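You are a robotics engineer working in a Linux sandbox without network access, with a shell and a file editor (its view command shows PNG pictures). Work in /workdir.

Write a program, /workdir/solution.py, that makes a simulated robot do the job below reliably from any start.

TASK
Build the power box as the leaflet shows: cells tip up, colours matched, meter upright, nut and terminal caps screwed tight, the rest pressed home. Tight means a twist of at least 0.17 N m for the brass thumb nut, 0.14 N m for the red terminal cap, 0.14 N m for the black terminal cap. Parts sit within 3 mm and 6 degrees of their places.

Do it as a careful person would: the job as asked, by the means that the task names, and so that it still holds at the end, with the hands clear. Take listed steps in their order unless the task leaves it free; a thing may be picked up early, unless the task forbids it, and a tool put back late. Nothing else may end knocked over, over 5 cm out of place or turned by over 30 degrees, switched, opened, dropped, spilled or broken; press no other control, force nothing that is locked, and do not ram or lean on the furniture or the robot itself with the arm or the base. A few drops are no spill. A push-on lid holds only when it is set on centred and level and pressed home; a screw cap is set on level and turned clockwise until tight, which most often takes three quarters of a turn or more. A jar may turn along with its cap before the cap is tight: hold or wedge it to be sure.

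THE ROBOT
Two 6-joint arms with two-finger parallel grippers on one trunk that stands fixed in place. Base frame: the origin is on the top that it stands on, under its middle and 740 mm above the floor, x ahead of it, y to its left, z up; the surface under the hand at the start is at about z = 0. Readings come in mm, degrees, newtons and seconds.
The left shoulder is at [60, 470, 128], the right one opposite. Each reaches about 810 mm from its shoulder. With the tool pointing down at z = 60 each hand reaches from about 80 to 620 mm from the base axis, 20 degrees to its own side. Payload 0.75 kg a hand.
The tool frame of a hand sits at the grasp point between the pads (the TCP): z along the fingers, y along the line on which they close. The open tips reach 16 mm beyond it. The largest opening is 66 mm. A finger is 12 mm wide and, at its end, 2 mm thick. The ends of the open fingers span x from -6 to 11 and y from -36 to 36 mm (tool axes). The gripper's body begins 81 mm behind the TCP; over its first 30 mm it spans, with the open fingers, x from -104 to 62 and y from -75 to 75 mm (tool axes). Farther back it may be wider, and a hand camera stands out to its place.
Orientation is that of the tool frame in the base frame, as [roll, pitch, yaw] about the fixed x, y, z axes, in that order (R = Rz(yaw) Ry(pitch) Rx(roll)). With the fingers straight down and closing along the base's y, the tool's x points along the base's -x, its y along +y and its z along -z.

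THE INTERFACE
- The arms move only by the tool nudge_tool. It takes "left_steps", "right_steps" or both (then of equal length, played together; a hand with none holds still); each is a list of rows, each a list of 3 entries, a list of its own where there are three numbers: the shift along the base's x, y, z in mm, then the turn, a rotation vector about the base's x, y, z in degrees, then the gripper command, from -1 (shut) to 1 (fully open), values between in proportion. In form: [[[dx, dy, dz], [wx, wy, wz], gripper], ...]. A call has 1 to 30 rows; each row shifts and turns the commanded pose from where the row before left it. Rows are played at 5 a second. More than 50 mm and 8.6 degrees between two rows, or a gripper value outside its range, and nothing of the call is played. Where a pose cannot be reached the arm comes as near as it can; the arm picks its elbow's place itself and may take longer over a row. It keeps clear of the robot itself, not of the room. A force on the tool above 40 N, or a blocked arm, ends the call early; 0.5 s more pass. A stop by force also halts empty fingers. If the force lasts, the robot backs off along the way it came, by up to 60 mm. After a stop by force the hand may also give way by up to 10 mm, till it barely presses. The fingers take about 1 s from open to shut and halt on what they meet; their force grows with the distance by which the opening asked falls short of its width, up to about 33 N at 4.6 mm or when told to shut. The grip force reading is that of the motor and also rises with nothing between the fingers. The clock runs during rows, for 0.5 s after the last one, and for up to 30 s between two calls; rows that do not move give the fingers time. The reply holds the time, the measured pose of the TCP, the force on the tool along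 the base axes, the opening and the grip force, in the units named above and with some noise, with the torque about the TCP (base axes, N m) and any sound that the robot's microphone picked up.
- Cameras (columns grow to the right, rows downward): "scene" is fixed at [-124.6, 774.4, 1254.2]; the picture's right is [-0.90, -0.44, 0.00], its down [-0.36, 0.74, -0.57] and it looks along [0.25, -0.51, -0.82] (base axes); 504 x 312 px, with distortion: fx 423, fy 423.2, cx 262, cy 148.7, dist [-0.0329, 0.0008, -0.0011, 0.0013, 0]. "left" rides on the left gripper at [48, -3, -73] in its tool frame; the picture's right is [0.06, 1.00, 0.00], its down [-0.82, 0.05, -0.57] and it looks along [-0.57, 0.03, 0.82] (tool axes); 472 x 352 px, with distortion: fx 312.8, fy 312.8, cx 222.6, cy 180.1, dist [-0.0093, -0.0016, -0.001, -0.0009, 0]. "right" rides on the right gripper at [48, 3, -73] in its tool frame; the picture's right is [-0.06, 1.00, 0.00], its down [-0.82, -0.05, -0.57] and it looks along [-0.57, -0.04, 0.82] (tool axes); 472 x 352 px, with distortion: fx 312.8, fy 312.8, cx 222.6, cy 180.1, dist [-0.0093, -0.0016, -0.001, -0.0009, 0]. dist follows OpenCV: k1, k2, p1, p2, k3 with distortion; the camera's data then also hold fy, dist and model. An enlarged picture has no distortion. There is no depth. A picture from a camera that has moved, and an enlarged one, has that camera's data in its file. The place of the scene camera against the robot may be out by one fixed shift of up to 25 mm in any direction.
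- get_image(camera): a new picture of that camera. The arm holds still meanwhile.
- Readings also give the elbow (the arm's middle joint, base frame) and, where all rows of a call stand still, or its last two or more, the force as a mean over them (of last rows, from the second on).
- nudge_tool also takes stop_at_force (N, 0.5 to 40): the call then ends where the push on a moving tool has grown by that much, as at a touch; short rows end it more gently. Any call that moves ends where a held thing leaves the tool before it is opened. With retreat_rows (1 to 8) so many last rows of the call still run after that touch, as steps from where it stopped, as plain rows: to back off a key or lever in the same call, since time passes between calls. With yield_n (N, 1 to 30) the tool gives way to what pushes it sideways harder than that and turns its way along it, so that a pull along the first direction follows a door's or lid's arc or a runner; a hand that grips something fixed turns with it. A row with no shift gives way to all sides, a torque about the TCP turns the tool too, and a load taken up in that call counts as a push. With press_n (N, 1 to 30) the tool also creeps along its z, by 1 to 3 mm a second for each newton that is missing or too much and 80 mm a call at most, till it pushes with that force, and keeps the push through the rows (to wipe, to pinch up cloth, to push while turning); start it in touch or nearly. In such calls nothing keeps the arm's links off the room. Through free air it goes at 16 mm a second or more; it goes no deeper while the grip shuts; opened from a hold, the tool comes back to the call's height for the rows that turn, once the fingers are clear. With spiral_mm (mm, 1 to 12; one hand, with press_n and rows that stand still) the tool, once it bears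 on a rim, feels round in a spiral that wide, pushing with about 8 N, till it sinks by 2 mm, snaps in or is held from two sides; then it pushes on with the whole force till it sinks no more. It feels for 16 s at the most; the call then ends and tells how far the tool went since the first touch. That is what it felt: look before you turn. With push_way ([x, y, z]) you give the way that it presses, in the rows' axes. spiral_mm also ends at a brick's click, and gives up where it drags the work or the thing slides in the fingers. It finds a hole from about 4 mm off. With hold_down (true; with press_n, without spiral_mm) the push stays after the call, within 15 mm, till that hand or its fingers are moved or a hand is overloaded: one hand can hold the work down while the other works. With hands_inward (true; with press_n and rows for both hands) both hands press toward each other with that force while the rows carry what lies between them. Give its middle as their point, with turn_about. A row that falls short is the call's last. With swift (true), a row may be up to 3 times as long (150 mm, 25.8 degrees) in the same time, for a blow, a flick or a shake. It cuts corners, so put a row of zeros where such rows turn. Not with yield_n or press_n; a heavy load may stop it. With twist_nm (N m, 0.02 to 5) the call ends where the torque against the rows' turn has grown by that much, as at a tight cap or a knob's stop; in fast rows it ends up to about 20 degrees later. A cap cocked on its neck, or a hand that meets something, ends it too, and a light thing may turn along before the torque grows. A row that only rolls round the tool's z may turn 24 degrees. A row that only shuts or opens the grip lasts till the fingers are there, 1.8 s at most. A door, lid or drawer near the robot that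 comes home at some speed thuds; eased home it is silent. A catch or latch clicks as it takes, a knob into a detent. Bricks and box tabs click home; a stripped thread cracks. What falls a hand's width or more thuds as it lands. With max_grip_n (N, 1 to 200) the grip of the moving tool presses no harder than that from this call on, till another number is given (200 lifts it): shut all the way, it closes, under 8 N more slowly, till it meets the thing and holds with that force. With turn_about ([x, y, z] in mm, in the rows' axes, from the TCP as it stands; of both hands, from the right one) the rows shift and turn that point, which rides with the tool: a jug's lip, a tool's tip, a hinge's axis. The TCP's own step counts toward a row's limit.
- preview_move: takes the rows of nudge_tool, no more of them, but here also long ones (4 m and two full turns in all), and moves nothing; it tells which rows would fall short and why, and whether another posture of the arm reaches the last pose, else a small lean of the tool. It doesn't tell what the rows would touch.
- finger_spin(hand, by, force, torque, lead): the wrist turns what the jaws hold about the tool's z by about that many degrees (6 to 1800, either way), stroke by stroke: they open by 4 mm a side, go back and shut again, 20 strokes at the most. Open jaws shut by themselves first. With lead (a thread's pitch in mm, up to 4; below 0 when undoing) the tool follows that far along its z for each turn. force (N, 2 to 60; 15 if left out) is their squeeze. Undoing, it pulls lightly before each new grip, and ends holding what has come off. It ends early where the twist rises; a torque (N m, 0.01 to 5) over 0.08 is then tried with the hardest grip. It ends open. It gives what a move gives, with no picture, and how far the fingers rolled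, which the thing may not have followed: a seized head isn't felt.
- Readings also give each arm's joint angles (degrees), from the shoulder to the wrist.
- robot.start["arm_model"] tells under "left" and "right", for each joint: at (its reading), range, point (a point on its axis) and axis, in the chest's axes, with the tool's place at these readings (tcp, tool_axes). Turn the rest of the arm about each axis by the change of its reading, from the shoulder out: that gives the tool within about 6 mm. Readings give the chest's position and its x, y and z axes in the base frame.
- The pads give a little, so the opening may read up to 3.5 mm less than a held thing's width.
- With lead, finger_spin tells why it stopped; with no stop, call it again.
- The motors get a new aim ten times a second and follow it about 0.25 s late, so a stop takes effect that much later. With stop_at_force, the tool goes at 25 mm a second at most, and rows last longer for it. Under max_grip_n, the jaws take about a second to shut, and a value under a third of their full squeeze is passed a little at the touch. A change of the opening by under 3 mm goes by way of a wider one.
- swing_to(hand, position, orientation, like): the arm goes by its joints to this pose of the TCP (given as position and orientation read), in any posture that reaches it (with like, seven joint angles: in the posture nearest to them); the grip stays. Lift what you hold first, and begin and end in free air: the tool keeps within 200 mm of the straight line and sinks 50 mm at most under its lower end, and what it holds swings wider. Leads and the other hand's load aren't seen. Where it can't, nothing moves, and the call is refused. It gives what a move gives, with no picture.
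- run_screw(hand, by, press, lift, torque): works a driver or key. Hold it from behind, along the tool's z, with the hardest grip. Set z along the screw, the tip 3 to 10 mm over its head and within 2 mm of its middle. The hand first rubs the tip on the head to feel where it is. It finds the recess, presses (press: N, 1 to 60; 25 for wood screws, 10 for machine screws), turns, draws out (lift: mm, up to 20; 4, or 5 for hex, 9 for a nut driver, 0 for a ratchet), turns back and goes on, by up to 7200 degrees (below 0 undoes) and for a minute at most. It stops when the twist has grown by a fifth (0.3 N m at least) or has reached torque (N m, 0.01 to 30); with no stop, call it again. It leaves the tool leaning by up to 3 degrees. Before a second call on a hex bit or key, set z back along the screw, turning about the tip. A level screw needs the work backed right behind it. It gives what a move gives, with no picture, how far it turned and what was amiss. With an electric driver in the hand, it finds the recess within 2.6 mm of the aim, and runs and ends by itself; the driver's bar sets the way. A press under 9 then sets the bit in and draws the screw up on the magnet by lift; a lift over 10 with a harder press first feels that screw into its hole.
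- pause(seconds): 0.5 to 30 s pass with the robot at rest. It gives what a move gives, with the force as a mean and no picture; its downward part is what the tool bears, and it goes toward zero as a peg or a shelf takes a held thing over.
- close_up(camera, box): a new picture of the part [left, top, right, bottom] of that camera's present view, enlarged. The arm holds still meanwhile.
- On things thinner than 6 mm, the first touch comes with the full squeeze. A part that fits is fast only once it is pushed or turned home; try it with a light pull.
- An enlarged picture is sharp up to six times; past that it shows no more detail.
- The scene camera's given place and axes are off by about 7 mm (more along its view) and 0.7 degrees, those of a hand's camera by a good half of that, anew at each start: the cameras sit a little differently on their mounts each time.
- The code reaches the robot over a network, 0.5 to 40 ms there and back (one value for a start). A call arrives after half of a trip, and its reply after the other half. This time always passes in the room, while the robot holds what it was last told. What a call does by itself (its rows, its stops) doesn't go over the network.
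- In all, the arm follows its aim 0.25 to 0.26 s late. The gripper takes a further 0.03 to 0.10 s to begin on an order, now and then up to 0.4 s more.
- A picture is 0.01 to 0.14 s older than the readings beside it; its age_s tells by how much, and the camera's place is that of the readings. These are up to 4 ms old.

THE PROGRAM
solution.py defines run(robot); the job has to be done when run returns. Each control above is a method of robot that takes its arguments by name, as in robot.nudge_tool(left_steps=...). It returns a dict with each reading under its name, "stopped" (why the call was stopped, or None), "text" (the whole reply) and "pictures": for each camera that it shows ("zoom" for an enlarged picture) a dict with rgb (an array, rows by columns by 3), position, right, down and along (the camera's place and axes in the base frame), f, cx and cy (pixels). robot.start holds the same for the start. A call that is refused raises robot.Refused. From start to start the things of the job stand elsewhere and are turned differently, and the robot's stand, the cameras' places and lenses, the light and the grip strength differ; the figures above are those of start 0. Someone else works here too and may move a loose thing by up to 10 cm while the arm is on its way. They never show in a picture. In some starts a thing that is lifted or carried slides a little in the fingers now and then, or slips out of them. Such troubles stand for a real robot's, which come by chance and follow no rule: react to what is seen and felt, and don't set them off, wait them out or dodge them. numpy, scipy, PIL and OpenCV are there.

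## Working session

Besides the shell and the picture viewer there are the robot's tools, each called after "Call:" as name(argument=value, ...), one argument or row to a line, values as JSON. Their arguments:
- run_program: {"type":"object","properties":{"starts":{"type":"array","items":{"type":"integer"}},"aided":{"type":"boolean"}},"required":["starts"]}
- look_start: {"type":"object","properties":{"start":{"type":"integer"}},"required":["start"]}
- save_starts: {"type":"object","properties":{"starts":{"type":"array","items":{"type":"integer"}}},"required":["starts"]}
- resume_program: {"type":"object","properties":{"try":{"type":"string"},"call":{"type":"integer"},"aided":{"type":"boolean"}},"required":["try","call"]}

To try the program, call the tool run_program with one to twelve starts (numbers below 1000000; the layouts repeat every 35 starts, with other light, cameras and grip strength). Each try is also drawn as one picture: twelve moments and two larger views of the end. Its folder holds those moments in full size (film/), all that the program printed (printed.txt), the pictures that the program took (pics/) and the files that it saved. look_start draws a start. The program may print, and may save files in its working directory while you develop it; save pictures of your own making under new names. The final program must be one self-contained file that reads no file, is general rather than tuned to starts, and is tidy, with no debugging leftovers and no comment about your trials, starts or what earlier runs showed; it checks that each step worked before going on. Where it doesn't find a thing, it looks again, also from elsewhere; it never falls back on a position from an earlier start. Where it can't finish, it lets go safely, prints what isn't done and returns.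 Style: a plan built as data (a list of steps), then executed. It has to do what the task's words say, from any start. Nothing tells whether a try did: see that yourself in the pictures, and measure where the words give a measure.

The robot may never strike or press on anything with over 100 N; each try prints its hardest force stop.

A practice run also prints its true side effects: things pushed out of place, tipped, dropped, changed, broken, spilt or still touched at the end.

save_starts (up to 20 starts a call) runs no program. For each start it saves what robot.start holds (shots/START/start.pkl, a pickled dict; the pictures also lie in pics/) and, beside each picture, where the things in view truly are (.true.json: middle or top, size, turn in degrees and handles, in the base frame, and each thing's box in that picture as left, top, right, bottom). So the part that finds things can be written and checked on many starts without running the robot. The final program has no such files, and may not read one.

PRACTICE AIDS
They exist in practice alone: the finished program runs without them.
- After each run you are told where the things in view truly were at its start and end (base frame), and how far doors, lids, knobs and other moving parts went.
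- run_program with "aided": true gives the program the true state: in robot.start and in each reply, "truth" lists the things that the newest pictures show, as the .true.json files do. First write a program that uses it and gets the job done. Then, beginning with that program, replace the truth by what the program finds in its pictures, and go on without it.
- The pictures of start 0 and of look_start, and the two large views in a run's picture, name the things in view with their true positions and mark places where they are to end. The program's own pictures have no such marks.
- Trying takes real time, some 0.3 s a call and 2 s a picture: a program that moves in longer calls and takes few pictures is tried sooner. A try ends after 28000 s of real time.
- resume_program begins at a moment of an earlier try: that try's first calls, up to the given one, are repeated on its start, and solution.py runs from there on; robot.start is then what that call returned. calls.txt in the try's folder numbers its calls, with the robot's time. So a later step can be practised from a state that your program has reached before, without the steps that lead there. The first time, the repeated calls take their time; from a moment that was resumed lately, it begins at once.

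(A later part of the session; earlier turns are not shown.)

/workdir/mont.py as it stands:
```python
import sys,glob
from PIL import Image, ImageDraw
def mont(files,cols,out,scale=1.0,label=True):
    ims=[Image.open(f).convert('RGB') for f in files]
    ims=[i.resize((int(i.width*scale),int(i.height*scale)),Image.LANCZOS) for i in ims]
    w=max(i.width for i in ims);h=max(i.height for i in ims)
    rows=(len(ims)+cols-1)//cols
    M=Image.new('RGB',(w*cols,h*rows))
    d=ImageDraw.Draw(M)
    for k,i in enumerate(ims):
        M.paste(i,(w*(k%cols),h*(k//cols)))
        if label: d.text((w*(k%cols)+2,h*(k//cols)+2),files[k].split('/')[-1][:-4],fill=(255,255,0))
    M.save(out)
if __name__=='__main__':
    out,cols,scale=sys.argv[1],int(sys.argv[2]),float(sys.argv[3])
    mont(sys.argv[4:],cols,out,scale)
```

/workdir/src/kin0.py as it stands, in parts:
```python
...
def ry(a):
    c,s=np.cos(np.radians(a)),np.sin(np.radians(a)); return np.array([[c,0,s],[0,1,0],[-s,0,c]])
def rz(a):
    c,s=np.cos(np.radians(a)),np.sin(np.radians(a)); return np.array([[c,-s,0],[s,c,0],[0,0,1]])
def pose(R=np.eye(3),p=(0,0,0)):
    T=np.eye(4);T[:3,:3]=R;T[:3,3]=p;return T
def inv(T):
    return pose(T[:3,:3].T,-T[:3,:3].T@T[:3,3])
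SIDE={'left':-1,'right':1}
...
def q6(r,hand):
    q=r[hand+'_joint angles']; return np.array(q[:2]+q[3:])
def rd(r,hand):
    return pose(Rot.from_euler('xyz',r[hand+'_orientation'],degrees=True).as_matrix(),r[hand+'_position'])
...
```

Call:
run_program(
  starts=[1,2,17],
  aided=true,
)

```text
start 1: the program ran to its end; ended at 80 s after 139 calls; force stops 0; side effects: none; picture: runs/006_start1/film.png
truly, at the start (base frame, mm): power box base middle [352.0, 8.0, 53.0], turned -94.0 degrees; battery cell middle [474.0, 313.0, 33.0], turned -118.0 degrees; battery cell middle [137.0, 320.0, 33.0], turned 171.0 degrees; battery cell middle [591.0, 337.0, 33.0], turned -126.0 degrees; battery cell middle [247.0, 49.0, 33.0], turned -28.0 degrees; battery cell middle [451.0, -1.0, 33.0], turned -97.0 degrees; battery cell middle [153.0, 104.0, 33.0], turned -67.0 degrees; contact plate middle [212.0, -157.0, 14.0], turned -85.0 degrees; brass thumb nut middle [241.0, -70.0, 8.0], turned 137.0 degrees; red fuse middle [342.0, 391.0, 5.0], turned -109.0 degrees; blue fuse middle [199.0, 195.0, 17.0], turned -51.0 degrees; relay middle [456.0, -116.0, 18.0], turned -165.0 degrees; relay middle [198.0, 93.0, 18.0], turned -33.0 degrees; finned charger middle [159.0, -28.0, 8.0], turned -32.0 degrees; power box hood middle [511.0, -340.0, 68.0], turned -96.0 degrees; volt meter middle [100.0, -266.0, 13.0], turned 14.0 degrees
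truly, at the end (base frame, mm): power box base middle [352.0, 8.0, 53.0], turned -94.0 degrees; battery cell middle [474.0, 313.0, 33.0], turned -118.0 degrees; battery cell middle [137.0, 320.0, 33.0], turned 171.0 degrees; battery cell middle [591.0, 337.0, 33.0], turned -126.0 degrees; battery cell middle [247.0, 49.0, 33.0], turned -28.0 degrees; battery cell middle [451.0, -1.0, 33.0], turned -97.0 degrees; battery cell middle [153.0, 104.0, 33.0], turned -67.0 degrees; contact plate middle [212.0, -157.0, 14.0], turned -85.0 degrees; brass thumb nut middle [241.0, -70.0, 8.0], turned 137.0 degrees; blue fuse middle [199.0, 195.0, 17.0], turned -51.0 degrees; yellow fuse middle [155.0, 374.0, 17.0], turned -169.0 degrees; relay middle [456.0, -116.0, 18.0], turned -165.0 degrees; relay middle [198.0, 93.0, 18.0], turned -33.0 degrees; finned charger middle [159.0, -28.0, 8.0], turned -32.0 degrees; power box hood middle [511.0, -340.0, 68.0], turned -96.0 degrees; volt meter middle [100.0, -266.0, 13.0], turned 14.0 degrees
 [-24.65  39.17   3.7 ] [ 51.3 -15.  112.4  13.7  59.1  33.5] [-3.9, 6.9, -3.3]
2 1 [-2. -2.  1.] [-24.55  38.87   4.2 ] [ 51.3 -15.  112.3  13.6  59.1  33.5] [-4.9, 6.4, -4.5]
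2 1 [-2. -2.  2.] [-24.15  38.47   4.9 ] [ 51.3 -15.  112.1  13.6  59.1  33.6] [-4.3, 5.7, -4.9]
2 1 [-2. -2.  3.] [-24.05  38.37   5.4 ] [ 51.3 -14.9 112.1  13.6  59.2  33.7] [-4.1, 5.0, -5.5]
2 1 [-2. -2.  4.] [-24.05  38.07   7.2 ] [ 51.3 -14.9 111.7  13.6  59.4  33.7] [-3.9, 6.0, -5.8]
2 1 [-2. -2.  5.] [-23.95  37.87   8.1 ] [ 51.3 -14.9 111.6  13.5  59.5  33.8] [-3.4, 5.0, -5.9]
2 1 [-2. -2.  6.] [-24.05  37.57   9.6 ] [ 51.3 -14.9 111.3  13.5  59.8  33.9] [-3.8, 6.4, -5.5]
2 -1 [-2. -2.  5.] [-24.75  36.77   9.8 ] [ 51.6 -14.9 111.2  13.4  59.8  34.1] [-0.6, 3.5, -2.3]
2 -1 [-2. -2.  4.] [-24.75  36.77   9.9 ] [ 51.6 -14.9 111.2  13.4  59.8  34.1] [-0.7, 0.5, 1.3]
2 -1 [-2. -2.  3.] [-24.45  36.47  10.  ] [ 51.6 -14.9 111.2  13.4  59.7  34.1] [1.3, 0.0, 4.2]
2 -1 [-2. -2.  2.] [-24.25  36.27   9.8 ] [ 51.6 -14.9 111.3  13.4  59.5  34.1] [0.8, -0.5, 4.3]
2 -1 [-2. -2.  1.] [-24.05  36.37   8.9 ] [ 51.6 -14.9 111.4  13.4  59.4  34. ] [0.9, -1.9, 5.4]
2 -1 [-2. -2.  0.] [-24.05  36.47   8.2 ] [ 51.6 -14.9 111.6  13.4  59.2  33.9] [1.4, -1.7, 5.4]
2 -1 [-2. -2. -1.] [-23.65  36.07   8.2 ] [ 51.6 -14.9 111.6  13.4  59.   33.8] [-0.2, -1.4, 4.5]
2 -1 [-2. -2. -2.] [-23.65  36.57   6.4 ] [ 51.6 -14.9 111.9  13.4  58.8  33.8] [0.7, -1.9, 4.3]
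right 0 0 [-0.37 -1.74 -0.2 ] [-0.   -0.   -0.28] [-6.2, -10.4, -6.5] None
right 0 -20 [-11.59 -18.16   0.16] [ 5.24 -3.31  0.05] [-5.9, -10.5, -3.9] None
right 50 0 [-13.78 -18.75 -11.7 ] [-0.94 -5.71  0.33] [4.6, 17.7, 3.0] None
right 90 -20 [-15.46 -22.01 -14.64] [-5.31 -5.57  2.02] [3.7, 8.2, 1.0] None
right 130 -20 [-34.23 -36.67  -6.94] [-7.21 -3.2  22.11] [-4.2, -6.9, -1.1] None
right 60 -35 [-41.14 -10.84   8.48] [ -2.23 -14.57 -13.76] [-4.7, -5.7, 0.6] None
right 0 0 [-41.12 -11.06   5.8 ] [ 14.54  -0.73 -12.34] [7.4, 11.1, 1.9] None
right 0 15 [-41.84 -11.65  10.3 ] [16.45  1.16 -9.59] [5.4, 6.2, 3.8] None
right -50 0 [-44.85 -14.04  10.4 ] [ 14.06   7.4  -11.95] [-7.1, -7.6, -4.4] None
right -90 -10 [-43.08 -13.69  10.07] [ 10.83  10.85 -13.33] [-10.6, -12.8, -6.8] None
right -130 -20 [-42.97 -23.03  -3.04] [  8.95  14.61 -19.86] [6.9, 10.0, 0.3] None
right -60 -35 [-13.93 -55.24  29.28] [26.57 10.75 12.93] [-2.9, -6.7, -2.0] None
right 0 0 [-12.47 -54.34  28.3 ] [ 22.25 -14.56  15.52] [5.7, 7.4, 4.3] None
wall 4864.720399141312 77.7

start 2: the program ran to its end; ended at 79 s after 139 calls; force stops 0; side effects: none; picture: runs/006_start2/film.png
truly, at the start (base frame, mm): power box base middle [342.0, -2.0, 53.0], turned -90.0 degrees; battery cell middle [234.0, 148.0, 33.0], turned 113.0 degrees; battery cell middle [450.0, 57.0, 33.0], turned -102.0 degrees; battery cell middle [230.0, -91.0, 33.0], turned 64.0 degrees; battery cell middle [246.0, 46.0, 33.0], turned 166.0 degrees; battery cell middle [247.0, 97.0, 33.0], turned 65.0 degrees; contact plate middle [260.0, -195.0, 14.0], turned -90.0 degrees; brass thumb nut middle [116.0, -40.0, 8.0], turned 170.0 degrees; red fuse middle [375.0, 129.0, 5.0], turned 95.0 degrees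; blue fuse middle [484.0, 13.0, 17.0], turned -4.0 degrees; yellow fuse middle [249.0, -24.0, 17.0], turned -13.0 degrees; relay middle [182.0, -93.0, 18.0], turned -40.0 degrees; relay middle [145.0, 94.0, 18.0], turned -165.0 degrees; finned charger middle [407.0, 223.0, 33.0], turned -120.0 degrees; power box hood middle [370.0, -237.0, 68.0], turned -85.0 degrees; volt meter middle [232.0, -336.0, 13.0], turned 4.0 degrees
truly, at the end (base frame, mm): power box base middle [342.0, -2.0, 53.0], turned -90.0 degrees; battery cell middle [234.0, 148.0, 33.0], turned 113.0 degrees; battery cell middle [450.0, 57.0, 33.0], turned -102.0 degrees; battery cell middle [230.0, -91.0, 33.0], turned 64.0 degrees; battery cell middle [246.0, 46.0, 33.0], turned 166.0 degrees; battery cell middle [247.0, 97.0, 33.0], turned 65.0 degrees; contact plate middle [260.0, -195.0, 14.0], turned -90.0 degrees; brass thumb nut middle [116.0, -40.0, 8.0], turned 170.0 degrees; red fuse middle [375.0, 129.0, 5.0], turned 95.0 degrees; blue fuse middle [484.0, 13.0, 17.0], turned -4.0 degrees; yellow fuse middle [249.0, -24.0, 17.0], turned -13.0 degrees; relay middle [182.0, -93.0, 18.0], turned -40.0 degrees; relay middle [145.0, 94.0, 18.0], turned -165.0 degrees; finned charger middle [407.0, 223.0, 33.0], turned -120.0 degrees; power box hood middle [370.0, -237.0, 68.0], turned -85.0 degrees; volt meter middle [232.0, -336.0, 13.0], turned 4.0 degrees
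3   6.1 ] [ 54.6 -17.5 116.   14.1  51.6  51.4] [-3.9, 7.4, -4.3]
2 1 [-2. -2.  1.] [-30.34  33.13   6.7 ] [ 54.7 -17.5 115.9  14.   51.6  51.6] [-3.7, 6.5, -4.6]
2 1 [-2. -2.  2.] [-30.24  32.53   7.9 ] [ 54.7 -17.5 115.8  14.   51.7  51.6] [-3.6, 5.0, -5.6]
2 1 [-2. -2.  3.] [-30.34  32.33   8.5 ] [ 54.7 -17.4 115.7  14.   51.7  51.6] [-3.5, 5.6, -6.5]
2 1 [-2. -2.  4.] [-30.14  32.33  10.  ] [ 54.7 -17.4 115.3  13.9  52.   51.7] [-3.9, 5.0, -6.6]
2 1 [-2. -2.  5.] [-29.94  32.03  10.9 ] [ 54.7 -17.4 115.2  13.9  52.1  51.7] [-3.4, 5.6, -6.5]
2 1 [-2. -2.  6.] [-30.24  31.73  12.  ] [ 54.8 -17.4 114.9  13.7  52.4  52.1] [-2.7, 5.2, -6.0]
2 -1 [-2. -2.  5.] [-30.14  31.63  12.2 ] [ 54.8 -17.4 114.9  13.7  52.4  52.1] [-2.2, 4.7, -2.0]
2 -1 [-2. -2.  4.] [-30.04  31.53  12.3 ] [ 54.8 -17.4 114.9  13.7  52.3  52.1] [0.2, 0.3, 1.4]
2 -1 [-2. -2.  3.] [-29.94  30.73  12.7 ] [ 54.9 -17.4 114.9  13.7  52.1  52.1] [0.6, 1.3, 2.4]
2 -1 [-2. -2.  2.] [-29.84  30.43  12.8 ] [ 54.9 -17.4 114.9  13.7  52.   52.1] [0.0, 2.0, 3.1]
2 -1 [-2. -2.  1.] [-29.34  30.23  12.9 ] [ 54.9 -17.4 114.9  13.7  51.8  52.1] [1.1, -1.1, 4.3]
2 -1 [-2. -2.  0.] [-29.24  30.23  12.6 ] [ 54.9 -17.4 115.   13.7  51.7  52. ] [1.5, -0.8, 5.6]
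2 -1 [-2. -2. -1.] [-29.64  30.43  10.6 ] [ 54.9 -17.4 115.3  13.7  51.5  52. ] [1.6, -2.2, 6.0]
2 -1 [-2. -2. -2.] [-29.64  30.33  10.1 ] [ 54.9 -17.4 115.5  13.7  51.3  51.9] [0.7, -1.0, 4.7]
right 0 0 [-0.39 -4.8  -0.9 ] [ 0.    0.58 -0.13] [-7.1, -10.8, -5.9] None
right 0 -20 [ -7.88 -16.08  -2.04] [ 3.28 -1.53 -0.15] [-13.5, -21.5, -9.3] None
right 50 0 [ -8.99 -13.51 -10.4 ] [-0.5  -3.83  0.34] [5.8, 18.7, 2.8] None
right 90 -20 [ -7.48 -15.62  -5.44] [-3.35 -4.05 -0.19] [-11.1, -18.0, -8.0] None
right 130 -20 [ -8.5  -15.86  -5.04] [-5.3  -1.19 -0.15] [-2.6, -4.3, 0.2] None
right 60 -35 [-18.64  13.47  12.88] [ -7.56 -11.72 -38.02] [-3.8, -4.5, 0.5] None
right 0 0 [-17.1   15.39   7.8 ] [ 17.08   8.5  -35.15] [8.4, 13.2, 2.6] None
right 0 15 [-17.79  15.58  13.3 ] [ 21.78  15.75 -28.92] [5.9, 7.4, 3.2] None
right -50 0 [-23.1   12.38  12.3 ] [ 11.46  17.08 -34.86] [-10.3, -9.2, -4.8] None
right -90 -10 [-18.19  13.89  12.37] [  5.96  14.93 -37.59] [-13.3, -15.1, -7.6] None
right -130 -20 [-23.71 -27.78   1.16] [ 12.31  18.09 -59.71] [-9.9, -11.9, -4.7] None
right -60 -35 [-24.04 -28.74  -0.42] [ 22.18 -10.53 -57.81] [-12.8, -20.6, -8.0] None
right 0 0 [-22.79 -27.3   -0.9 ] [ 29.13   8.12 -54.72] [5.5, 7.7, 3.8] None
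wall 4864.735468626022 76.7

start 17: the program ran to its end; ended at 80 s after 139 calls; force stops 0; side effects: none; picture: runs/006_start17/film.png
truly, at the start (base frame, mm): power box base middle [348.0, -18.0, 53.0], turned -89.0 degrees; battery cell middle [153.0, 66.0, 33.0], turned -34.0 degrees; battery cell middle [184.0, 228.0, 33.0], turned -165.0 degrees; battery cell middle [217.0, 127.0, 9.0], turned 128.0 degrees; battery cell middle [159.0, 319.0, 33.0], turned 26.0 degrees; battery cell middle [267.0, 402.0, 33.0], turned 78.0 degrees; battery cell middle [462.0, -35.0, 33.0], turned -88.0 degrees; contact plate middle [272.0, -214.0, 14.0], turned -99.0 degrees; brass thumb nut middle [62.0, -180.0, 8.0], turned 13.0 degrees; red fuse middle [225.0, 301.0, 17.0], turned 62.0 degrees; blue fuse middle [163.0, 178.0, 17.0], turned -46.0 degrees; yellow fuse middle [490.0, 297.0, 17.0], turned -113.0 degrees; relay middle [466.0, 66.0, 18.0], turned 64.0 degrees; relay middle [204.0, 351.0, 18.0], turned -46.0 degrees; finned charger middle [176.0, -30.0, 8.0], turned 91.0 degrees; power box hood middle [552.0, -338.0, 68.0], turned -38.0 degrees
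truly, at the end (base frame, mm): power box base middle [348.0, -18.0, 53.0], turned -89.0 degrees; battery cell middle [153.0, 66.0, 33.0], turned -34.0 degrees; battery cell middle [184.0, 228.0, 33.0], turned -165.0 degrees; battery cell middle [217.0, 127.0, 9.0], turned 128.0 degrees; battery cell middle [159.0, 319.0, 33.0], turned 26.0 degrees; battery cell middle [267.0, 402.0, 33.0], turned 78.0 degrees; battery cell middle [462.0, -35.0, 33.0], turned -88.0 degrees; contact plate middle [272.0, -214.0, 14.0], turned -99.0 degrees; brass thumb nut middle [62.0, -180.0, 8.0], turned 13.0 degrees; red fuse middle [225.0, 301.0, 17.0], turned 62.0 degrees; blue fuse middle [163.0, 178.0, 17.0], turned -46.0 degrees; yellow fuse middle [490.0, 297.0, 17.0], turned -113.0 degrees; relay middle [466.0, 66.0, 18.0], turned 64.0 degrees; relay middle [204.0, 351.0, 18.0], turned -46.0 degrees; finned charger middle [176.0, -30.0, 8.0], turned 91.0 degrees; power box hood middle [552.0, -338.0, 68.0], turned -38.0 degrees
.8 ] [ 56.6 -15.1 106.1  -0.6  62.8 -43.5] [-4.4, 8.5, -5.9]
2 1 [-2. -2.  1.] [-12.99  61.14  35.9 ] [ 56.7 -15.  106.   -0.7  62.8 -43.3] [-3.9, 7.3, -5.7]
2 1 [-2. -2.  2.] [-12.89  60.64  37.  ] [ 56.7 -15.  105.8  -0.7  63.  -43.3] [-3.8, 6.6, -5.9]
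2 1 [-2. -2.  3.] [-13.19  61.34  37.9 ] [ 56.7 -15.  105.7  -0.7  63.3 -43.3] [-3.5, 7.6, -7.3]
2 1 [-2. -2.  4.] [-13.39  61.54  38.1 ] [ 56.7 -15.  105.6  -0.7  63.4 -43.3] [-3.5, 5.5, -7.5]
2 1 [-2. -2.  5.] [-13.29  61.54  38.8 ] [ 56.7 -15.  105.4  -0.7  63.6 -43.3] [-3.2, 4.9, -7.0]
2 1 [-2. -2.  6.] [-13.29  61.44  39.  ] [ 56.7 -15.  105.4  -0.7  63.6 -43.3] [-2.4, 5.1, -7.0]
2 -1 [-2. -2.  5.] [-13.29  61.34  39.2 ] [ 56.7 -15.  105.3  -0.7  63.7 -43.3] [-3.0, 5.5, -6.2]
2 -1 [-2. -2.  4.] [-13.39  61.24  39.4 ] [ 56.7 -15.  105.3  -0.7  63.7 -43.3] [-4.0, 5.0, -3.4]
2 -1 [-2. -2.  3.] [-13.39  61.14  39.5 ] [ 56.7 -15.  105.3  -0.7  63.7 -43.3] [-2.2, 3.8, -3.5]
2 -1 [-2. -2.  2.] [-12.99  60.54  39.9 ] [ 56.7 -15.  105.3  -0.7  63.4 -43.3] [-0.1, 3.0, 0.9]
2 -1 [-2. -2.  1.] [-12.69  60.04  40.1 ] [ 56.7 -15.  105.3  -0.7  63.2 -43.3] [-0.3, 0.8, 2.7]
2 -1 [-2. -2.  0.] [-12.29  59.54  40.1 ] [ 56.7 -15.  105.3  -0.7  63.1 -43.3] [0.0, -1.4, 4.9]
2 -1 [-2. -2. -1.] [-12.39  59.24  39.5 ] [ 56.7 -15.  105.5  -0.7  62.9 -43.3] [1.4, -2.7, 6.1]
2 -1 [-2. -2. -2.] [-12.29  59.14  39.2 ] [ 56.7 -15.  105.5  -0.7  62.7 -43.3] [1.8, -2.1, 6.2]
right 0 0 [-2.12 -3.25 -1.  ] [-0.46  1.13 -0.4 ] [-6.2, -9.0, -2.8] None
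right 0 -20 [ -5.89 -11.72  -2.74] [ 2.41 -0.87 -0.29] [-11.8, -17.8, -8.1] None
right 50 0 [ -7.45 -10.15 -10.6 ] [-0.69 -2.41  0.18] [7.4, 17.5, 4.3] None
right 90 -20 [ -6.32 -12.11  -3.44] [-2.4  -2.86 -0.24] [-11.4, -18.0, -8.8] None
right 130 -20 [ -6.74 -13.2   -3.94] [-4.24 -0.84  0.06] [-11.9, -17.6, -7.6] None
right 60 -35 [-14.24   6.23   6.68] [ -4.93  -7.61 -24.76] [-7.1, -8.1, -0.7] None
right 0 0 [-14.93   5.52   2.4 ] [ 11.34   5.84 -22.37] [8.5, 11.8, 2.1] None
right 0 15 [-14.7    4.73   8.9 ] [ 14.59  10.08 -18.31] [4.9, 6.1, 2.9] None
right -50 0 [-18.23   3.18   8.7 ] [  8.06  11.57 -22.41] [-8.0, -7.7, -4.3] None
right -90 -10 [-15.58   4.05   7.27] [  4.39  10.33 -23.86] [-12.6, -13.8, -7.8] None
right -130 -20 [-15.83 -17.96  -2.04] [ 10.27  11.81 -39.01] [-12.5, -15.2, -14.5] None
right -60 -35 [ 15.2  -46.44  20.38] [26.47  4.33 -7.63] [-11.3, -15.9, -15.8] None
right 0 0 [  9.98 -53.25  21.2 ] [24.26 -6.49 -4.82] [6.2, 5.8, 4.4] None
wall 4863.0773503780365 77.6
```

```bash
cd /workdir; ls . runs runs/006*; grep wall runs/*/printed.txt
```

```text
.:
mont.py
pics
runs
shots
solution.py
src
start0
stats.py

runs:
002_start1
004_start1
005_start1
006_start1
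006_start17
006_start2

runs/006_start1:
calls.txt
film
film.png
log.pkl
pics
printed.txt
solution.py

runs/006_start17:
calls.txt
film
film.png
log.pkl
pics
printed.txt
solution.py

runs/006_start2:
calls.txt
film
film.png
log.pkl
pics
printed.txt
solution.py
runs/006_start1/printed.txt:wall 4773.9969046115875 /workdir/runs/006_start1
runs/006_start1/printed.txt:wall 4864.720399141312 77.7
runs/006_start17/printed.txt:wall 4771.448095560074 /workdir/runs/006_start17
runs/006_start17/printed.txt:wall 4863.0773503780365 77.6
runs/006_start2/printed.txt:wall 4771.772812366486 /workdir/runs/006_start2
runs/006_start2/printed.txt:wall 4864.735468626022 76.7
```

```bash
cd /workdir; head -45 runs/006_start1/printed.txt | cut -c1-130; python3 mont.py /tmp/a.png 4 1 $(ls runs/006_start1/pics/*left.png | sed -n 2,13p)
```

```text
wall 4773.9969046115875 /workdir/runs/006_start1
left 0 0 [-0.95  0.37 -2.8 ] [0.56 1.54 0.22] [8.6, -12.8, 4.0] None
left 0 -20 [-10.76  15.81  -0.64] [-3.77 -1.14  0.25] [-12.2, 17.9, -8.8] None
left 50 0 [-10.51  14.81  -8.4 ] [ 0.12 -3.55 -0.28] [5.0, -17.6, 3.2] None
left 90 -20 [-9.61 17.84 -1.84] [ 2.52 -4.32  0.37] [-12.1, 18.5, -8.3] None
left 130 -20 [-8.94 18.24 -1.34] [ 4.99 -1.79  0.07] [-2.5, 5.7, -0.1] None
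left 60 -35 [-18.64  -6.53  11.98] [  5.95 -10.17  31.27] [-4.1, 4.7, 0.5] None
left 0 0 [-17.08  -5.74   8.4 ] [-14.84   7.17  28.95] [8.6, -10.6, 1.9] None
left 0 15 [-18.92  -6.02  13.8 ] [-19.06  12.57  23.44] [5.0, -7.2, 3.9] None
left -50 0 [-19.78  -4.9   14.3 ] [-10.59  14.28  28.52] [-9.9, 7.6, -5.1] None
left -90 -10 [-17.59  -4.73  12.77] [-6.02 13.2  30.79] [-14.1, 15.3, -8.6] None
left -130 -20 [-23.08  31.5    5.66] [-12.13  16.43  50.99] [-6.8, 7.0, -0.8] None
left -60 -35 [-21.11  37.24   2.68] [-21.01  -7.5   46.13] [2.8, -3.2, 3.1] None
left 0 0 [-21.35  36.27   2.9 ] [-26.73   5.09  43.45] [6.4, -6.8, 3.7] None
0 1 [1. 0. 0.] [-21.55  36.87   2.  ] [ 51.  -14.1 111.8  13.9  59.1  33. ] [5.2, -8.3, 0.6]
0 1 [2. 0. 0.] [-21.55  36.87   2.  ] [ 51.  -14.1 111.8  13.9  59.1  33. ] [4.0, -5.2, -1.3]
0 1 [3. 0. 0.] [-20.55  37.47   2.2 ] [ 50.8 -14.1 111.8  13.9  59.1  32.9] [1.3, -1.8, -3.0]
0 1 [4. 0. 0.] [-18.85  38.57   2.4 ] [ 50.5 -14.1 111.8  13.9  59.1  32.6] [-0.2, -1.7, -3.1]
0 1 [5. 0. 0.] [-18.25  38.87   2.7 ] [ 50.3 -14.1 111.7  14.   59.1  32.5] [-2.9, 2.2, -5.0]
0 1 [6. 0. 0.] [-17.45  39.17   2.7 ] [ 50.2 -14.1 111.7  14.   59.1  32.2] [-2.6, 2.7, -3.0]
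0 -1 [5. 0. 0.] [-17.35  39.17   2.8 ] [ 50.2 -14.1 111.7  14.1  59.1  32.2] [-3.8, 2.3, -4.0]
0 -1 [4. 0. 0.] [-17.35  39.17   2.9 ] [ 50.2 -14.1 111.7  14.1  59.1  32.2] [0.7, 1.5, -2.6]
0 -1 [3. 0. 0.] [-18.25  38.57   3.2 ] [ 50.3 -14.1 111.7  14.1  59.1  32.5] [1.3, -0.4, -2.1]
0 -1 [2. 0. 0.] [-18.25  38.57   3.3 ] [ 50.3 -14.1 111.7  14.1  59.1  32.5] [2.0, -1.1, -1.6]
0 -1 [1. 0. 0.] [-19.25  37.97   3.2 ] [ 50.5 -14.1 111.7  14.   59.1  32.7] [4.3, -4.6, 0.6]
0 -1 [0. 0. 0.] [-20.35  37.57   3.  ] [ 50.7 -14.2 111.7  13.9  59.1  32.9] [4.4, -4.7, 1.0]
0 -1 [-1.  0.  0.] [-21.65  37.07   3.3 ] [ 51.  -14.2 111.7  13.8  59.1  33.2] [7.3, -8.3, 3.5]
0 -1 [-2.  0.  0.] [-22.05  37.17   3.7 ] [ 51.1 -14.3 111.7  13.8  59.1  33.3] [6.6, -7.6, 4.4]
1 1 [-2.  1.  0.] [-22.35  37.57   2.7 ] [ 51.1 -14.4 111.9  13.8  59.1  33.3] [7.8, -8.6, 3.6]
1 1 [-2.  2.  0.] [-22.65  37.97   3.  ] [ 51.1 -14.5 112.   13.8  59.1  33.3] [7.4, -8.6, 2.6]
1 1 [-2.  3.  0.] [-22.85  38.37   3.6 ] [ 51.1 -14.6 112.   13.8  59.1  33.2] [6.1, -9.2, 3.3]
1 1 [-2.  4.  0.] [-23.75  39.57   2.9 ] [ 51.1 -14.8 112.4  13.8  59.1  33.2] [7.0, -8.8, 3.4]
1 1 [-2.  5.  0.] [-22.75  40.77   3.1 ] [ 50.8 -15.  112.5  13.8  59.1  32.9] [7.1, -7.9, 3.0]
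1 1 [-2.  6.  0.] [-23.05  41.87   3.6 ] [ 50.7 -15.2 112.6  13.8  59.1  32.9] [6.0, -9.7, 2.3]
1 -1 [-2.  5.  0.] [-23.15  41.97   3.5 ] [ 50.7 -15.2 112.7  13.8  59.1  32.9] [4.5, -5.6, 1.9]
1 -1 [-2.  4.  0.] [-23.15  41.97   3.5 ] [ 50.7 -15.2 112.7  13.8  59.1  32.9] [2.9, -2.6, 0.3]
1 -1 [-2.  3.  0.] [-23.25  41.97   3.5 ] [ 50.7 -15.2 112.7  13.8  59.1  32.9] [-0.1, 0.8, -0.5]
1 -1 [-2.  2.  0.] [-24.45  41.17   3.4 ] [ 50.9 -15.2 112.7  13.8  59.1  33.1] [-0.1, 1.8, -0.4]
1 -1 [-2.  1.  0.] [-24.15  40.87   4.1 ] [ 50.9 -15.2 112.6  13.8  59.1  33.2] [-5.0, 7.6, -5.2]
1 -1 [-2.  0.  0.] [-25.05  39.97   4.1 ] [ 51.2 -15.2 112.5  13.7  59.1  33.4] [-4.4, 6.5, -4.1]
1 -1 [-2. -1.  0.] [-25.05  39.77   4.2 ] [ 51.2 -15.2 112.5  13.7  59.1  33.4] [-4.0, 7.5, -3.1]
1 -1 [-2. -2.  0.] [-24.65  39.17   3.7 ] [ 51.3 -15.  112.4  13.7  59.1  33.5] [-3.9, 6.9, -3.3]
2 1 [-2. -2.  1.] [-24.55  38.87   4.2 ] [ 51.3 -15.  112.3  13.6  59.1  33.5] [-4.9, 6.4, -4.5]
2 1 [-2. -2.  2.] [-24.15  38.47   4.9 ] [ 51.3 -15.  112.1  13.6  59.1  33.6] [-4.3, 5.7, -4.9]
2 1 [-2. -2.  3.] [-24.05  38.37   5.4 ] [ 51.3 -14.9 112.1  13.6  59.2  33.7] [-4.1, 5.0, -5.5]
```

View /tmp/a.png

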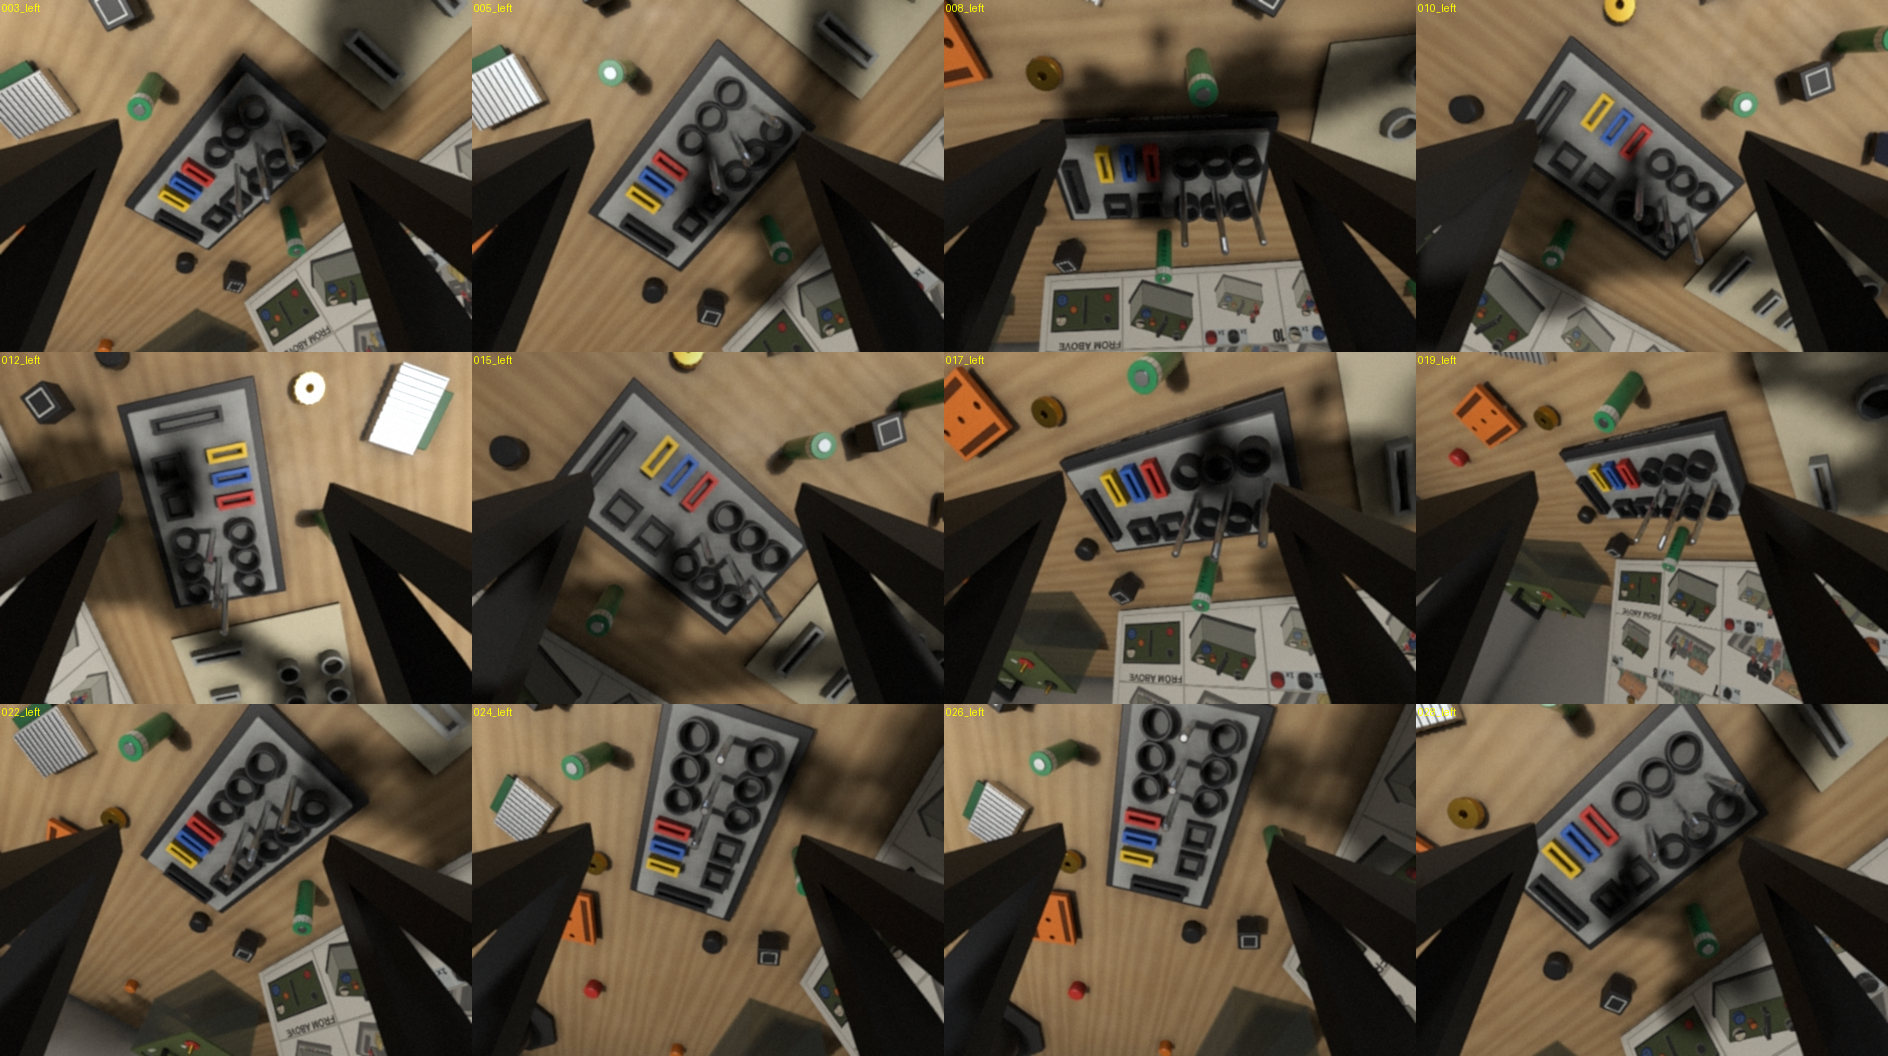

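```bash
cd /workdir; df -h . /tmp | cat; python3 - <<'E'
import sys,pickle; sys.path.insert(0,'src')
from kin0 import *
from scipy.optimize import least_squares
np.set_printoptions(suppress=True,precision=3,linewidth=200)
D=[]
for s in (1,2,17):
    b,log=pickle.load(open(f'runs/006_start{s}/log.pkl','rb'))
    for h,T,r,p in log[:14]+log[-13:]: D.append((h,q6(r,h),rd(r,h),p))
def f(x,hand,q):
    s=SIDE[hand]
    R=rz(s*q[0])@ry(q[1]); p=np.array([60+x[0],-470*s,128.+x[1]])+R@[60+x[2],0,300+x[3]]
    R=R@ry(q[2]+x[6]); p=p+R@[0,0,300+x[4]]
    R=R@rz(s*q[3])@ry(q[4])@rz(s*q[5]); p=p+R@[0,0,199.7+x[5]]
    return pose(R,p)
res=lambda x:np.concatenate([np.r_[(f(x,h,q)-T)[:3,3],3*Rot.from_matrix(f(x,h,q)[:3,:3]@T[:3,:3].T).as_rotvec(degrees=True)] for h,q,T,p in D])
o=least_squares(res,np.zeros(7));print(o.x,o.fun.reshape(-1,6).std(0),res(np.zeros(7)).reshape(-1,6).std(0))
for h,q,T,p in D[:5]+D[15:18]+D[27:30]:
    C=pose(np.c_[p['right'],p['down'],p['along']],p['position']);X=inv(T)@C;print(h,X[:3,3],X[:3,2],X[:3,0])
E
```

```text
Filesystem      Size  Used Avail Use% Mounted on
/dev/vda        252G  1.6G   80G   2% /
/dev/vda        252G  1.6G   80G   2% /
[-0.019 -0.251 -0.279 -0.166 -0.03  -0.328 -0.016] [0.242 0.206 0.271 0.209 0.149 0.212] [0.247 0.339 0.299 0.208 0.148 0.212]
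left [ 47.365  -3.216 -72.599] [-0.575  0.034  0.817] [0.06  0.998 0.001]
left [ 47.365  -3.111 -73.146] [-0.575  0.035  0.817] [0.06  0.998 0.   ]
left [ 47.252  -3.359 -73.16 ] [-0.574  0.034  0.818] [0.061 0.998 0.001]
left [ 47.685  -3.324 -73.14 ] [-0.573  0.033  0.819] [0.059 0.998 0.001]
left [ 48.266  -2.989 -72.413] [-0.573  0.034  0.819] [0.061 0.998 0.001]
right [ 47.089   3.087 -72.98 ] [-0.574 -0.034  0.818] [-0.058  0.998  0.001]
right [ 47.195   3.419 -73.103] [-0.574 -0.035  0.818] [-0.059  0.998  0.001]
right [ 47.632   3.67  -72.865] [-0.575 -0.036  0.818] [-0.06   0.998  0.002]
left [ 47.212  -3.348 -71.356] [-0.574  0.035  0.818] [ 0.059  0.998 -0.001]
left [ 46.732  -3.32  -71.288] [-0.573  0.034  0.819] [0.06  0.998 0.   ]
left [ 47.496  -2.661 -71.42 ] [-0.574  0.034  0.818] [ 0.059  0.998 -0.001]
```

```bash
cd /workdir; cat > src/a_geom.py <<'E'
# ---------------------------------------------------------------- geometry (mm, degrees)

EX, EY, EZ = np.eye(3)


def rx(a):
    c, s = math.cos(math.radians(a)), math.sin(math.radians(a))
    return np.array([[1, 0, 0], [0, c, -s], [0, s, c]])


def ry(a):
    c, s = math.cos(math.radians(a)), math.sin(math.radians(a))
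    return np.array([[c, 0, s], [0, 1, 0], [-s, 0, c]])


def rz(a):
    c, s = math.cos(math.radians(a)), math.sin(math.radians(a))
    return np.array([[c, -s, 0], [s, c, 0], [0, 0, 1]])


def rot(vector):
    return cv2.Rodrigues(np.radians(np.asarray(vector, float)))[0]


def rotvec(R):
    return Rotation.from_matrix(R[:3, :3]).as_rotvec(degrees=True)


def pose(R=None, p=(0, 0, 0)):
    T = np.eye(4)
    if R is not None:
        T[:3, :3] = R
    T[:3, 3] = p
    return T


def shift(x=0.0, y=0.0, z=0.0):
    return pose(p=(x, y, z))


def inv(T):
    return pose(T[:3, :3].T, -T[:3, :3].T @ T[:3, 3])


def apply(T, points):
    return np.asarray(points, float) @ T[:3, :3].T + T[:3, 3]


def norm(v):
    return np.sqrt(np.sum(np.square(v), axis=-1))


def unit(v):
    v = np.asarray(v, float)
    return v / (norm(v)[..., None] + 1e-12)


def wrap(a, period=360.0):
    return (a + period / 2) % period - period / 2


def heading(v):
    return math.degrees(math.atan2(v[1], v[0]))


def angle(a, b):
    return math.degrees(math.acos(np.clip(unit(a) @ unit(b), -1, 1)))


def swing(a, b):
    """The smallest rotation that takes direction a to direction b."""
    return rot(unit(np.cross(a, b)) * angle(a, b))


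def about(R, point):
    """The motion that turns everything by R about a point."""
    return pose(R, point - R @ point)


def blend(A, B, t):
    return pose(rot(t * rotvec(B[:3, :3] @ A[:3, :3].T)) @ A[:3, :3], (1 - t) * A[:3, 3] + t * B[:3, 3])


def gap(A, B):
    """Shift and turn that lead from pose A to pose B."""
    return B[:3, 3] - A[:3, 3], rotvec(B[:3, :3] @ A[:3, :3].T)


# ---------------------------------------------------------------- arm kinematics

HANDS = ("left", "right")
SENSE = {"left": np.array([-1, 1, 1, -1, 1, -1]), "right": np.ones(6)}
SHOULDER = {"left": np.array([60.0, 470.0, 127.8]), "right": np.array([60.0, -470.0, 127.8])}
UPPER_ARM, ELBOW_BEND, FOREARM, HAND_LENGTH = 305.7, 11.27, 300.0, 199.4
JOINT_LOW = np.array([-175, -104, 2, -175, -105, -175.0])
JOINT_HIGH = np.array([175, 70, 178, 175, 126, 175.0])
DOWN = ry(180)


def links(hand, q):
    """Elbow, wrist and tool pose at the given joint angles."""
    R = rz(q[0])
    elbow = SHOULDER[hand] + R @ ry(q[1] + ELBOW_BEND)[:, 2] * UPPER_ARM
    R = R @ ry(q[1] + q[2])
    wrist = elbow + R[:, 2] * FOREARM
    R = R @ rz(q[3]) @ ry(q[4]) @ rz(q[5])
    return elbow, wrist, pose(R, wrist + R[:, 2] * HAND_LENGTH)


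def fk(hand, q):
    return links(hand, q)[2]


def ik(hand, T, margin=4.0):
    """All joint angles that give the tool pose and keep a margin to the joints' ends."""
    w = T[:3, 3] - HAND_LENGTH * T[:3, 2] - SHOULDER[hand]
    reach = math.sqrt(w @ w)
    if not 150 < reach < UPPER_ARM + FOREARM - 2 * margin - 1 or math.hypot(w[0], w[1]) < 60:
        return []
    inner = math.acos((UPPER_ARM ** 2 + reach ** 2 - FOREARM ** 2) / (2 * UPPER_ARM * reach))
    bend = math.acos((reach ** 2 - UPPER_ARM ** 2 - FOREARM ** 2) / (2 * UPPER_ARM * FOREARM))
    q = [heading(w), math.degrees(math.acos(w[2] / reach) - inner) - ELBOW_BEND, math.degrees(bend) + ELBOW_BEND]
    M = (rz(q[0]) @ ry(q[1] + q[2])).T @ T[:3, :3]
    a, b, c = heading(M[:, 2]), math.degrees(math.acos(max(-1.0, min(1.0, M[2, 2])))), heading((-M[2, 0], M[2, 1]))
    both = np.array([q + [a, b, c], q + [wrap(a + 180), -b, wrap(c + 180)]])
    return list(both[np.all((both > JOINT_LOW + margin) & (both < JOINT_HIGH - margin), axis=1)])


E
cat > src/head.py <<'E'
import math

import cv2
import numpy as np
from scipy.spatial.transform import Rotation

E
cat > src/x_simple.py <<'E'
import time,pickle
np.set_printoptions(suppress=True,precision=2,linewidth=200)
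def LOG(*a):
    with open('log.txt','a') as f: print(*a,file=f)
CAM={h:pose(np.c_[unit([.0597*s,.998,0]),np.cross(unit([-.5736,.0343*s,.818]),unit([.0597*s,.998,0])),unit([-.5736,.0343*s,.818])],[47.8,-3*s,-73]) for h,s in (('left',1),('right',-1))}
def q6(r,hand):
    q=r[hand+'_joint angles']; return np.array(q[:2]+q[3:])*SENSE[hand]
def rd(r,hand):
    return pose(Rotation.from_euler('xyz',r[hand+'_orientation'],degrees=True).as_matrix(),r[hand+'_position'])
class SArm:
    def __init__(s,robot,hand):
        s.robot=robot;s.hand=hand;s.r=robot.start
        if hand+'_position' not in s.r: s.r=robot.pause(seconds=.5)
        s.cmd=rd(s.r,hand);s.g=1
    @property
    def T(s): return rd(s.r,s.hand)
    @property
    def F(s): return np.array(s.r[s.hand+'_force'])
    def path(s,Ts,g=None,hold=0,**kw):
        if g is not None: s.g=g
        rows=[]
        for T in Ts:
            d,w=gap(s.cmd,T); rows.append([d.tolist(),w.tolist(),s.g]); s.cmd=T.copy()
        rows+=[[[0,0,0],[0,0,0],s.g]]*hold
        for i in range(0,len(rows),30):
            s.r=s.robot.nudge_tool(**{s.hand+'_steps':rows[i:i+30]},**kw)
            if s.r['stopped']: LOG('STOP',s.r['stopped']); s.cmd=s.T; break
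        return s.r
    def go(s,T,step=30,turn=8,**kw):
        d,w=gap(s.cmd,T); n=int(max(1,np.ceil(norm(d)/step),np.ceil(norm(w)/turn)))
        A=s.cmd.copy()
        return s.path([blend(A,T,(i+1)/n) for i in range(n)],**kw)
    def by(s,d,**kw): return s.go(shift(*d)@s.cmd,**kw)
    def near(s,T,q,m=0): 
        c=ik(s.hand,T,m); return min(c,key=lambda x:np.abs(x-q).max()) if c else None
    def jgo(s,T,**kw):
        q0=s.near(s.cmd,q6(s.r,s.hand)); q1=s.near(T,q0*[1,1,1,0,0,0]+[0,0,0,0,90,0],4)
        if q1 is None: LOG('unreachable',T[:3,3]); return None
        Ts=[fk(s.hand,q0+(q1-q0)*t) for t in np.linspace(0,1,200)]
        out=[];last=Ts[0]
        for A,B in zip(Ts[:-1],Ts[1:]):
            d,w=gap(last,B)
            if norm(d)>40 or norm(w)>8: out.append(A);last=A
        return s.path(out+[T],**kw)
    def lookat(s,c,dist,az,el,roll=0):
        """camera looks along heading az, el degrees from straight down"""
        R=rz(az)@ry(35-el)@DOWN
        a=R@CAM[s.hand][:3,2]; R=rot(a*roll)@R
        return pose(R,np.array(c)-a*dist-R@CAM[s.hand][:3,3])
    def pic(s,zoom=1,at=(222.6,180.1)):
        if zoom==1: return s.robot.get_image(camera=s.hand)['pictures'][s.hand]
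        w,h=236/zoom,176/zoom
        x=np.clip(at[0],w,472-w);y=np.clip(at[1],h,352-h)
        return s.robot.close_up(camera=s.hand,box=[int(x-w),int(y-h),int(x+w),int(y+h)])['pictures']['zoom']
E
cat src/head.py src/a_geom.py src/x_simple.py > solution.py; cat >> solution.py <<'E'
def run(robot):
    L,R=SArm(robot,'left'),SArm(robot,'right')
    log=[]
    def shot(a,name,c,dist,az,el,zooms,roll=0):
        T=a.lookat(c,dist,az,el,roll)
        r=a.jgo(T,hold=3)
        if r is None: LOG('skip',name,az,el); return
        LOG(name,az,el,*gap(T,a.T),q6(r,a.hand),T[:3,3])
        log.append((name,a.hand,{k:v for k,v in r.items() if k!='pictures'},[a.pic(*z) for z in zooms]))
    quad=[(1,)]+[(3,(222.6+x,180+y)) for y in (-55,55) for x in (-72,72)]
    c=[352,8,20]
    for az,el,d in [(-58,25,280),(0,25,280),(40,25,280),(-100,30,280),(-50,55,330),(0,60,340),(-90,60,340)]:
        shot(L,'base',c,d,az,el,quad)
    two=[(1,),(2.5,)]
    for name,c in [('cell',[247,49,35]),('bfuse',[199,195,17]),('relay',[198,93,18]),('charger',[159,-28,8]),('rfuse',[342,391,5]),('tray',[330,230,5])]:
        az=heading(np.array(c)-SHOULDER['left'])
        for da,el,d in [(0,25,230),(50,58,290),(-20,62,300)]:
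            shot(L,name,c,d,az+da,el,two if name!='tray' else quad)
    L.jgo(pose(DOWN,[300,400,280]))
    for name,c in [('plate',[212,-157,14]),('nut',[241,-70,8]),('meter',[100,-266,13]),('outlet',[42,-144,13]),('bcap',[394,-140,9]),('rcap',[228,-288,9]),('knob',[374,-392,9])]:
        az=heading(np.array(c)-SHOULDER['right'])
        for da,el,d in [(0,25,230),(20,62,300)]:
            shot(R,name,c,d,az+da+(40 if name=='outlet' else 0),el,two)
    c=[511,-340,100]
    for az,el,d in [(16,20,260),(70,30,280),(-40,30,280),(10,60,330),(70,60,330)]:
        shot(R,'hood',c,d,az,el,quad)
    pickle.dump(log,open('log.pkl','wb'))
E
```

```text
(no output)
```

Call:
run_program(
  starts=[1],
)

```text
start 1: the program crashed; ended at 0 s after 0 calls; force stops 0; side effects: none; picture: runs/007_start1/film.png
truly, at the start (base frame, mm): power box base middle [352.0, 8.0, 53.0], turned -94.0 degrees; battery cell middle [474.0, 313.0, 33.0], turned -118.0 degrees; battery cell middle [137.0, 320.0, 33.0], turned 171.0 degrees; battery cell middle [591.0, 337.0, 33.0], turned -126.0 degrees; battery cell middle [247.0, 49.0, 33.0], turned -28.0 degrees; battery cell middle [451.0, -1.0, 33.0], turned -97.0 degrees; battery cell middle [153.0, 104.0, 33.0], turned -67.0 degrees; contact plate middle [212.0, -157.0, 14.0], turned -85.0 degrees; brass thumb nut middle [241.0, -70.0, 8.0], turned 137.0 degrees; red fuse middle [342.0, 391.0, 5.0], turned -109.0 degrees; blue fuse middle [199.0, 195.0, 17.0], turned -51.0 degrees; relay middle [456.0, -116.0, 18.0], turned -165.0 degrees; relay middle [198.0, 93.0, 18.0], turned -33.0 degrees; finned charger middle [159.0, -28.0, 8.0], turned -32.0 degrees; power box hood middle [511.0, -340.0, 68.0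], turned -96.0 degrees; volt meter middle [100.0, -266.0, 13.0], turned 14.0 degrees
truly, at the end (base frame, mm): power box base middle [352.0, 8.0, 53.0], turned -94.0 degrees; battery cell middle [474.0, 313.0, 33.0], turned -118.0 degrees; battery cell middle [137.0, 320.0, 33.0], turned 171.0 degrees; battery cell middle [591.0, 337.0, 33.0], turned -126.0 degrees; battery cell middle [247.0, 49.0, 33.0], turned -28.0 degrees; battery cell middle [451.0, -1.0, 33.0], turned -97.0 degrees; battery cell middle [153.0, 104.0, 33.0], turned -67.0 degrees; contact plate middle [212.0, -157.0, 14.0], turned -85.0 degrees; brass thumb nut middle [241.0, -70.0, 8.0], turned 137.0 degrees; red fuse middle [342.0, 391.0, 5.0], turned -109.0 degrees; blue fuse middle [199.0, 195.0, 17.0], turned -51.0 degrees; relay middle [456.0, -116.0, 18.0], turned -165.0 degrees; relay middle [198.0, 93.0, 18.0], turned -33.0 degrees; finned charger middle [159.0, -28.0, 8.0], turned -32.0 degrees; power box hood middle [511.0, -340.0, 68.0], turned -96.0 degrees; volt meter middle [100.0, -266.0, 13.0], turned 14.0 degrees
Traceback (most recent call last):
  File "solution.py", line 201, in run
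    shot(L,'base',c,d,az,el,quad)
    ~~~~^^^^^^^^^^^^^^^^^^^^^^^^^
  File "solution.py", line 194, in shot
    r=a.jgo(T,hold=3)
  File "solution.py", line 171, in jgo
    q0=s.near(s.cmd,q6(s.r,s.hand)); q1=s.near(T,q0*[1,1,1,0,0,0]+[0,0,0,0,90,0],4)
                                                 ~~^~~~~~~~~~~~~~
TypeError: can't multiply sequence by non-int of type 'NoneType'
```

```bash
cd /workdir; cut -c1-150 runs/007_start1/log.txt | grep -E "skip|STOP|base"; python3 - <<'E'
import pickle
from PIL import Image,ImageDraw
log=pickle.load(open('runs/007_start1/log.pkl','rb'))
L=[(i,l) for i,l in enumerate(log) if len(l[3])==2]
M=Image.new('RGB',(330*6,246*((len(L)+5)//6)));d=ImageDraw.Draw(M)
for k,(i,l) in enumerate(L):
    M.paste(Image.fromarray(l[3][1]['rgb'][::-1,::-1]).resize((330,246),Image.LANCZOS),(330*(k%6),246*(k//6)));d.text((330*(k%6),246*(k//6)),f'{i} {l[0]}')
M.save('/tmp/a.png')
E
```

```text
cut: runs/007_start1/log.txt: No such file or directory
Traceback (most recent call last):
  File "<stdin>", line 3, in <module>
FileNotFoundError: [Errno 2] No such file or directory: 'runs/007_start1/log.pkl'
```

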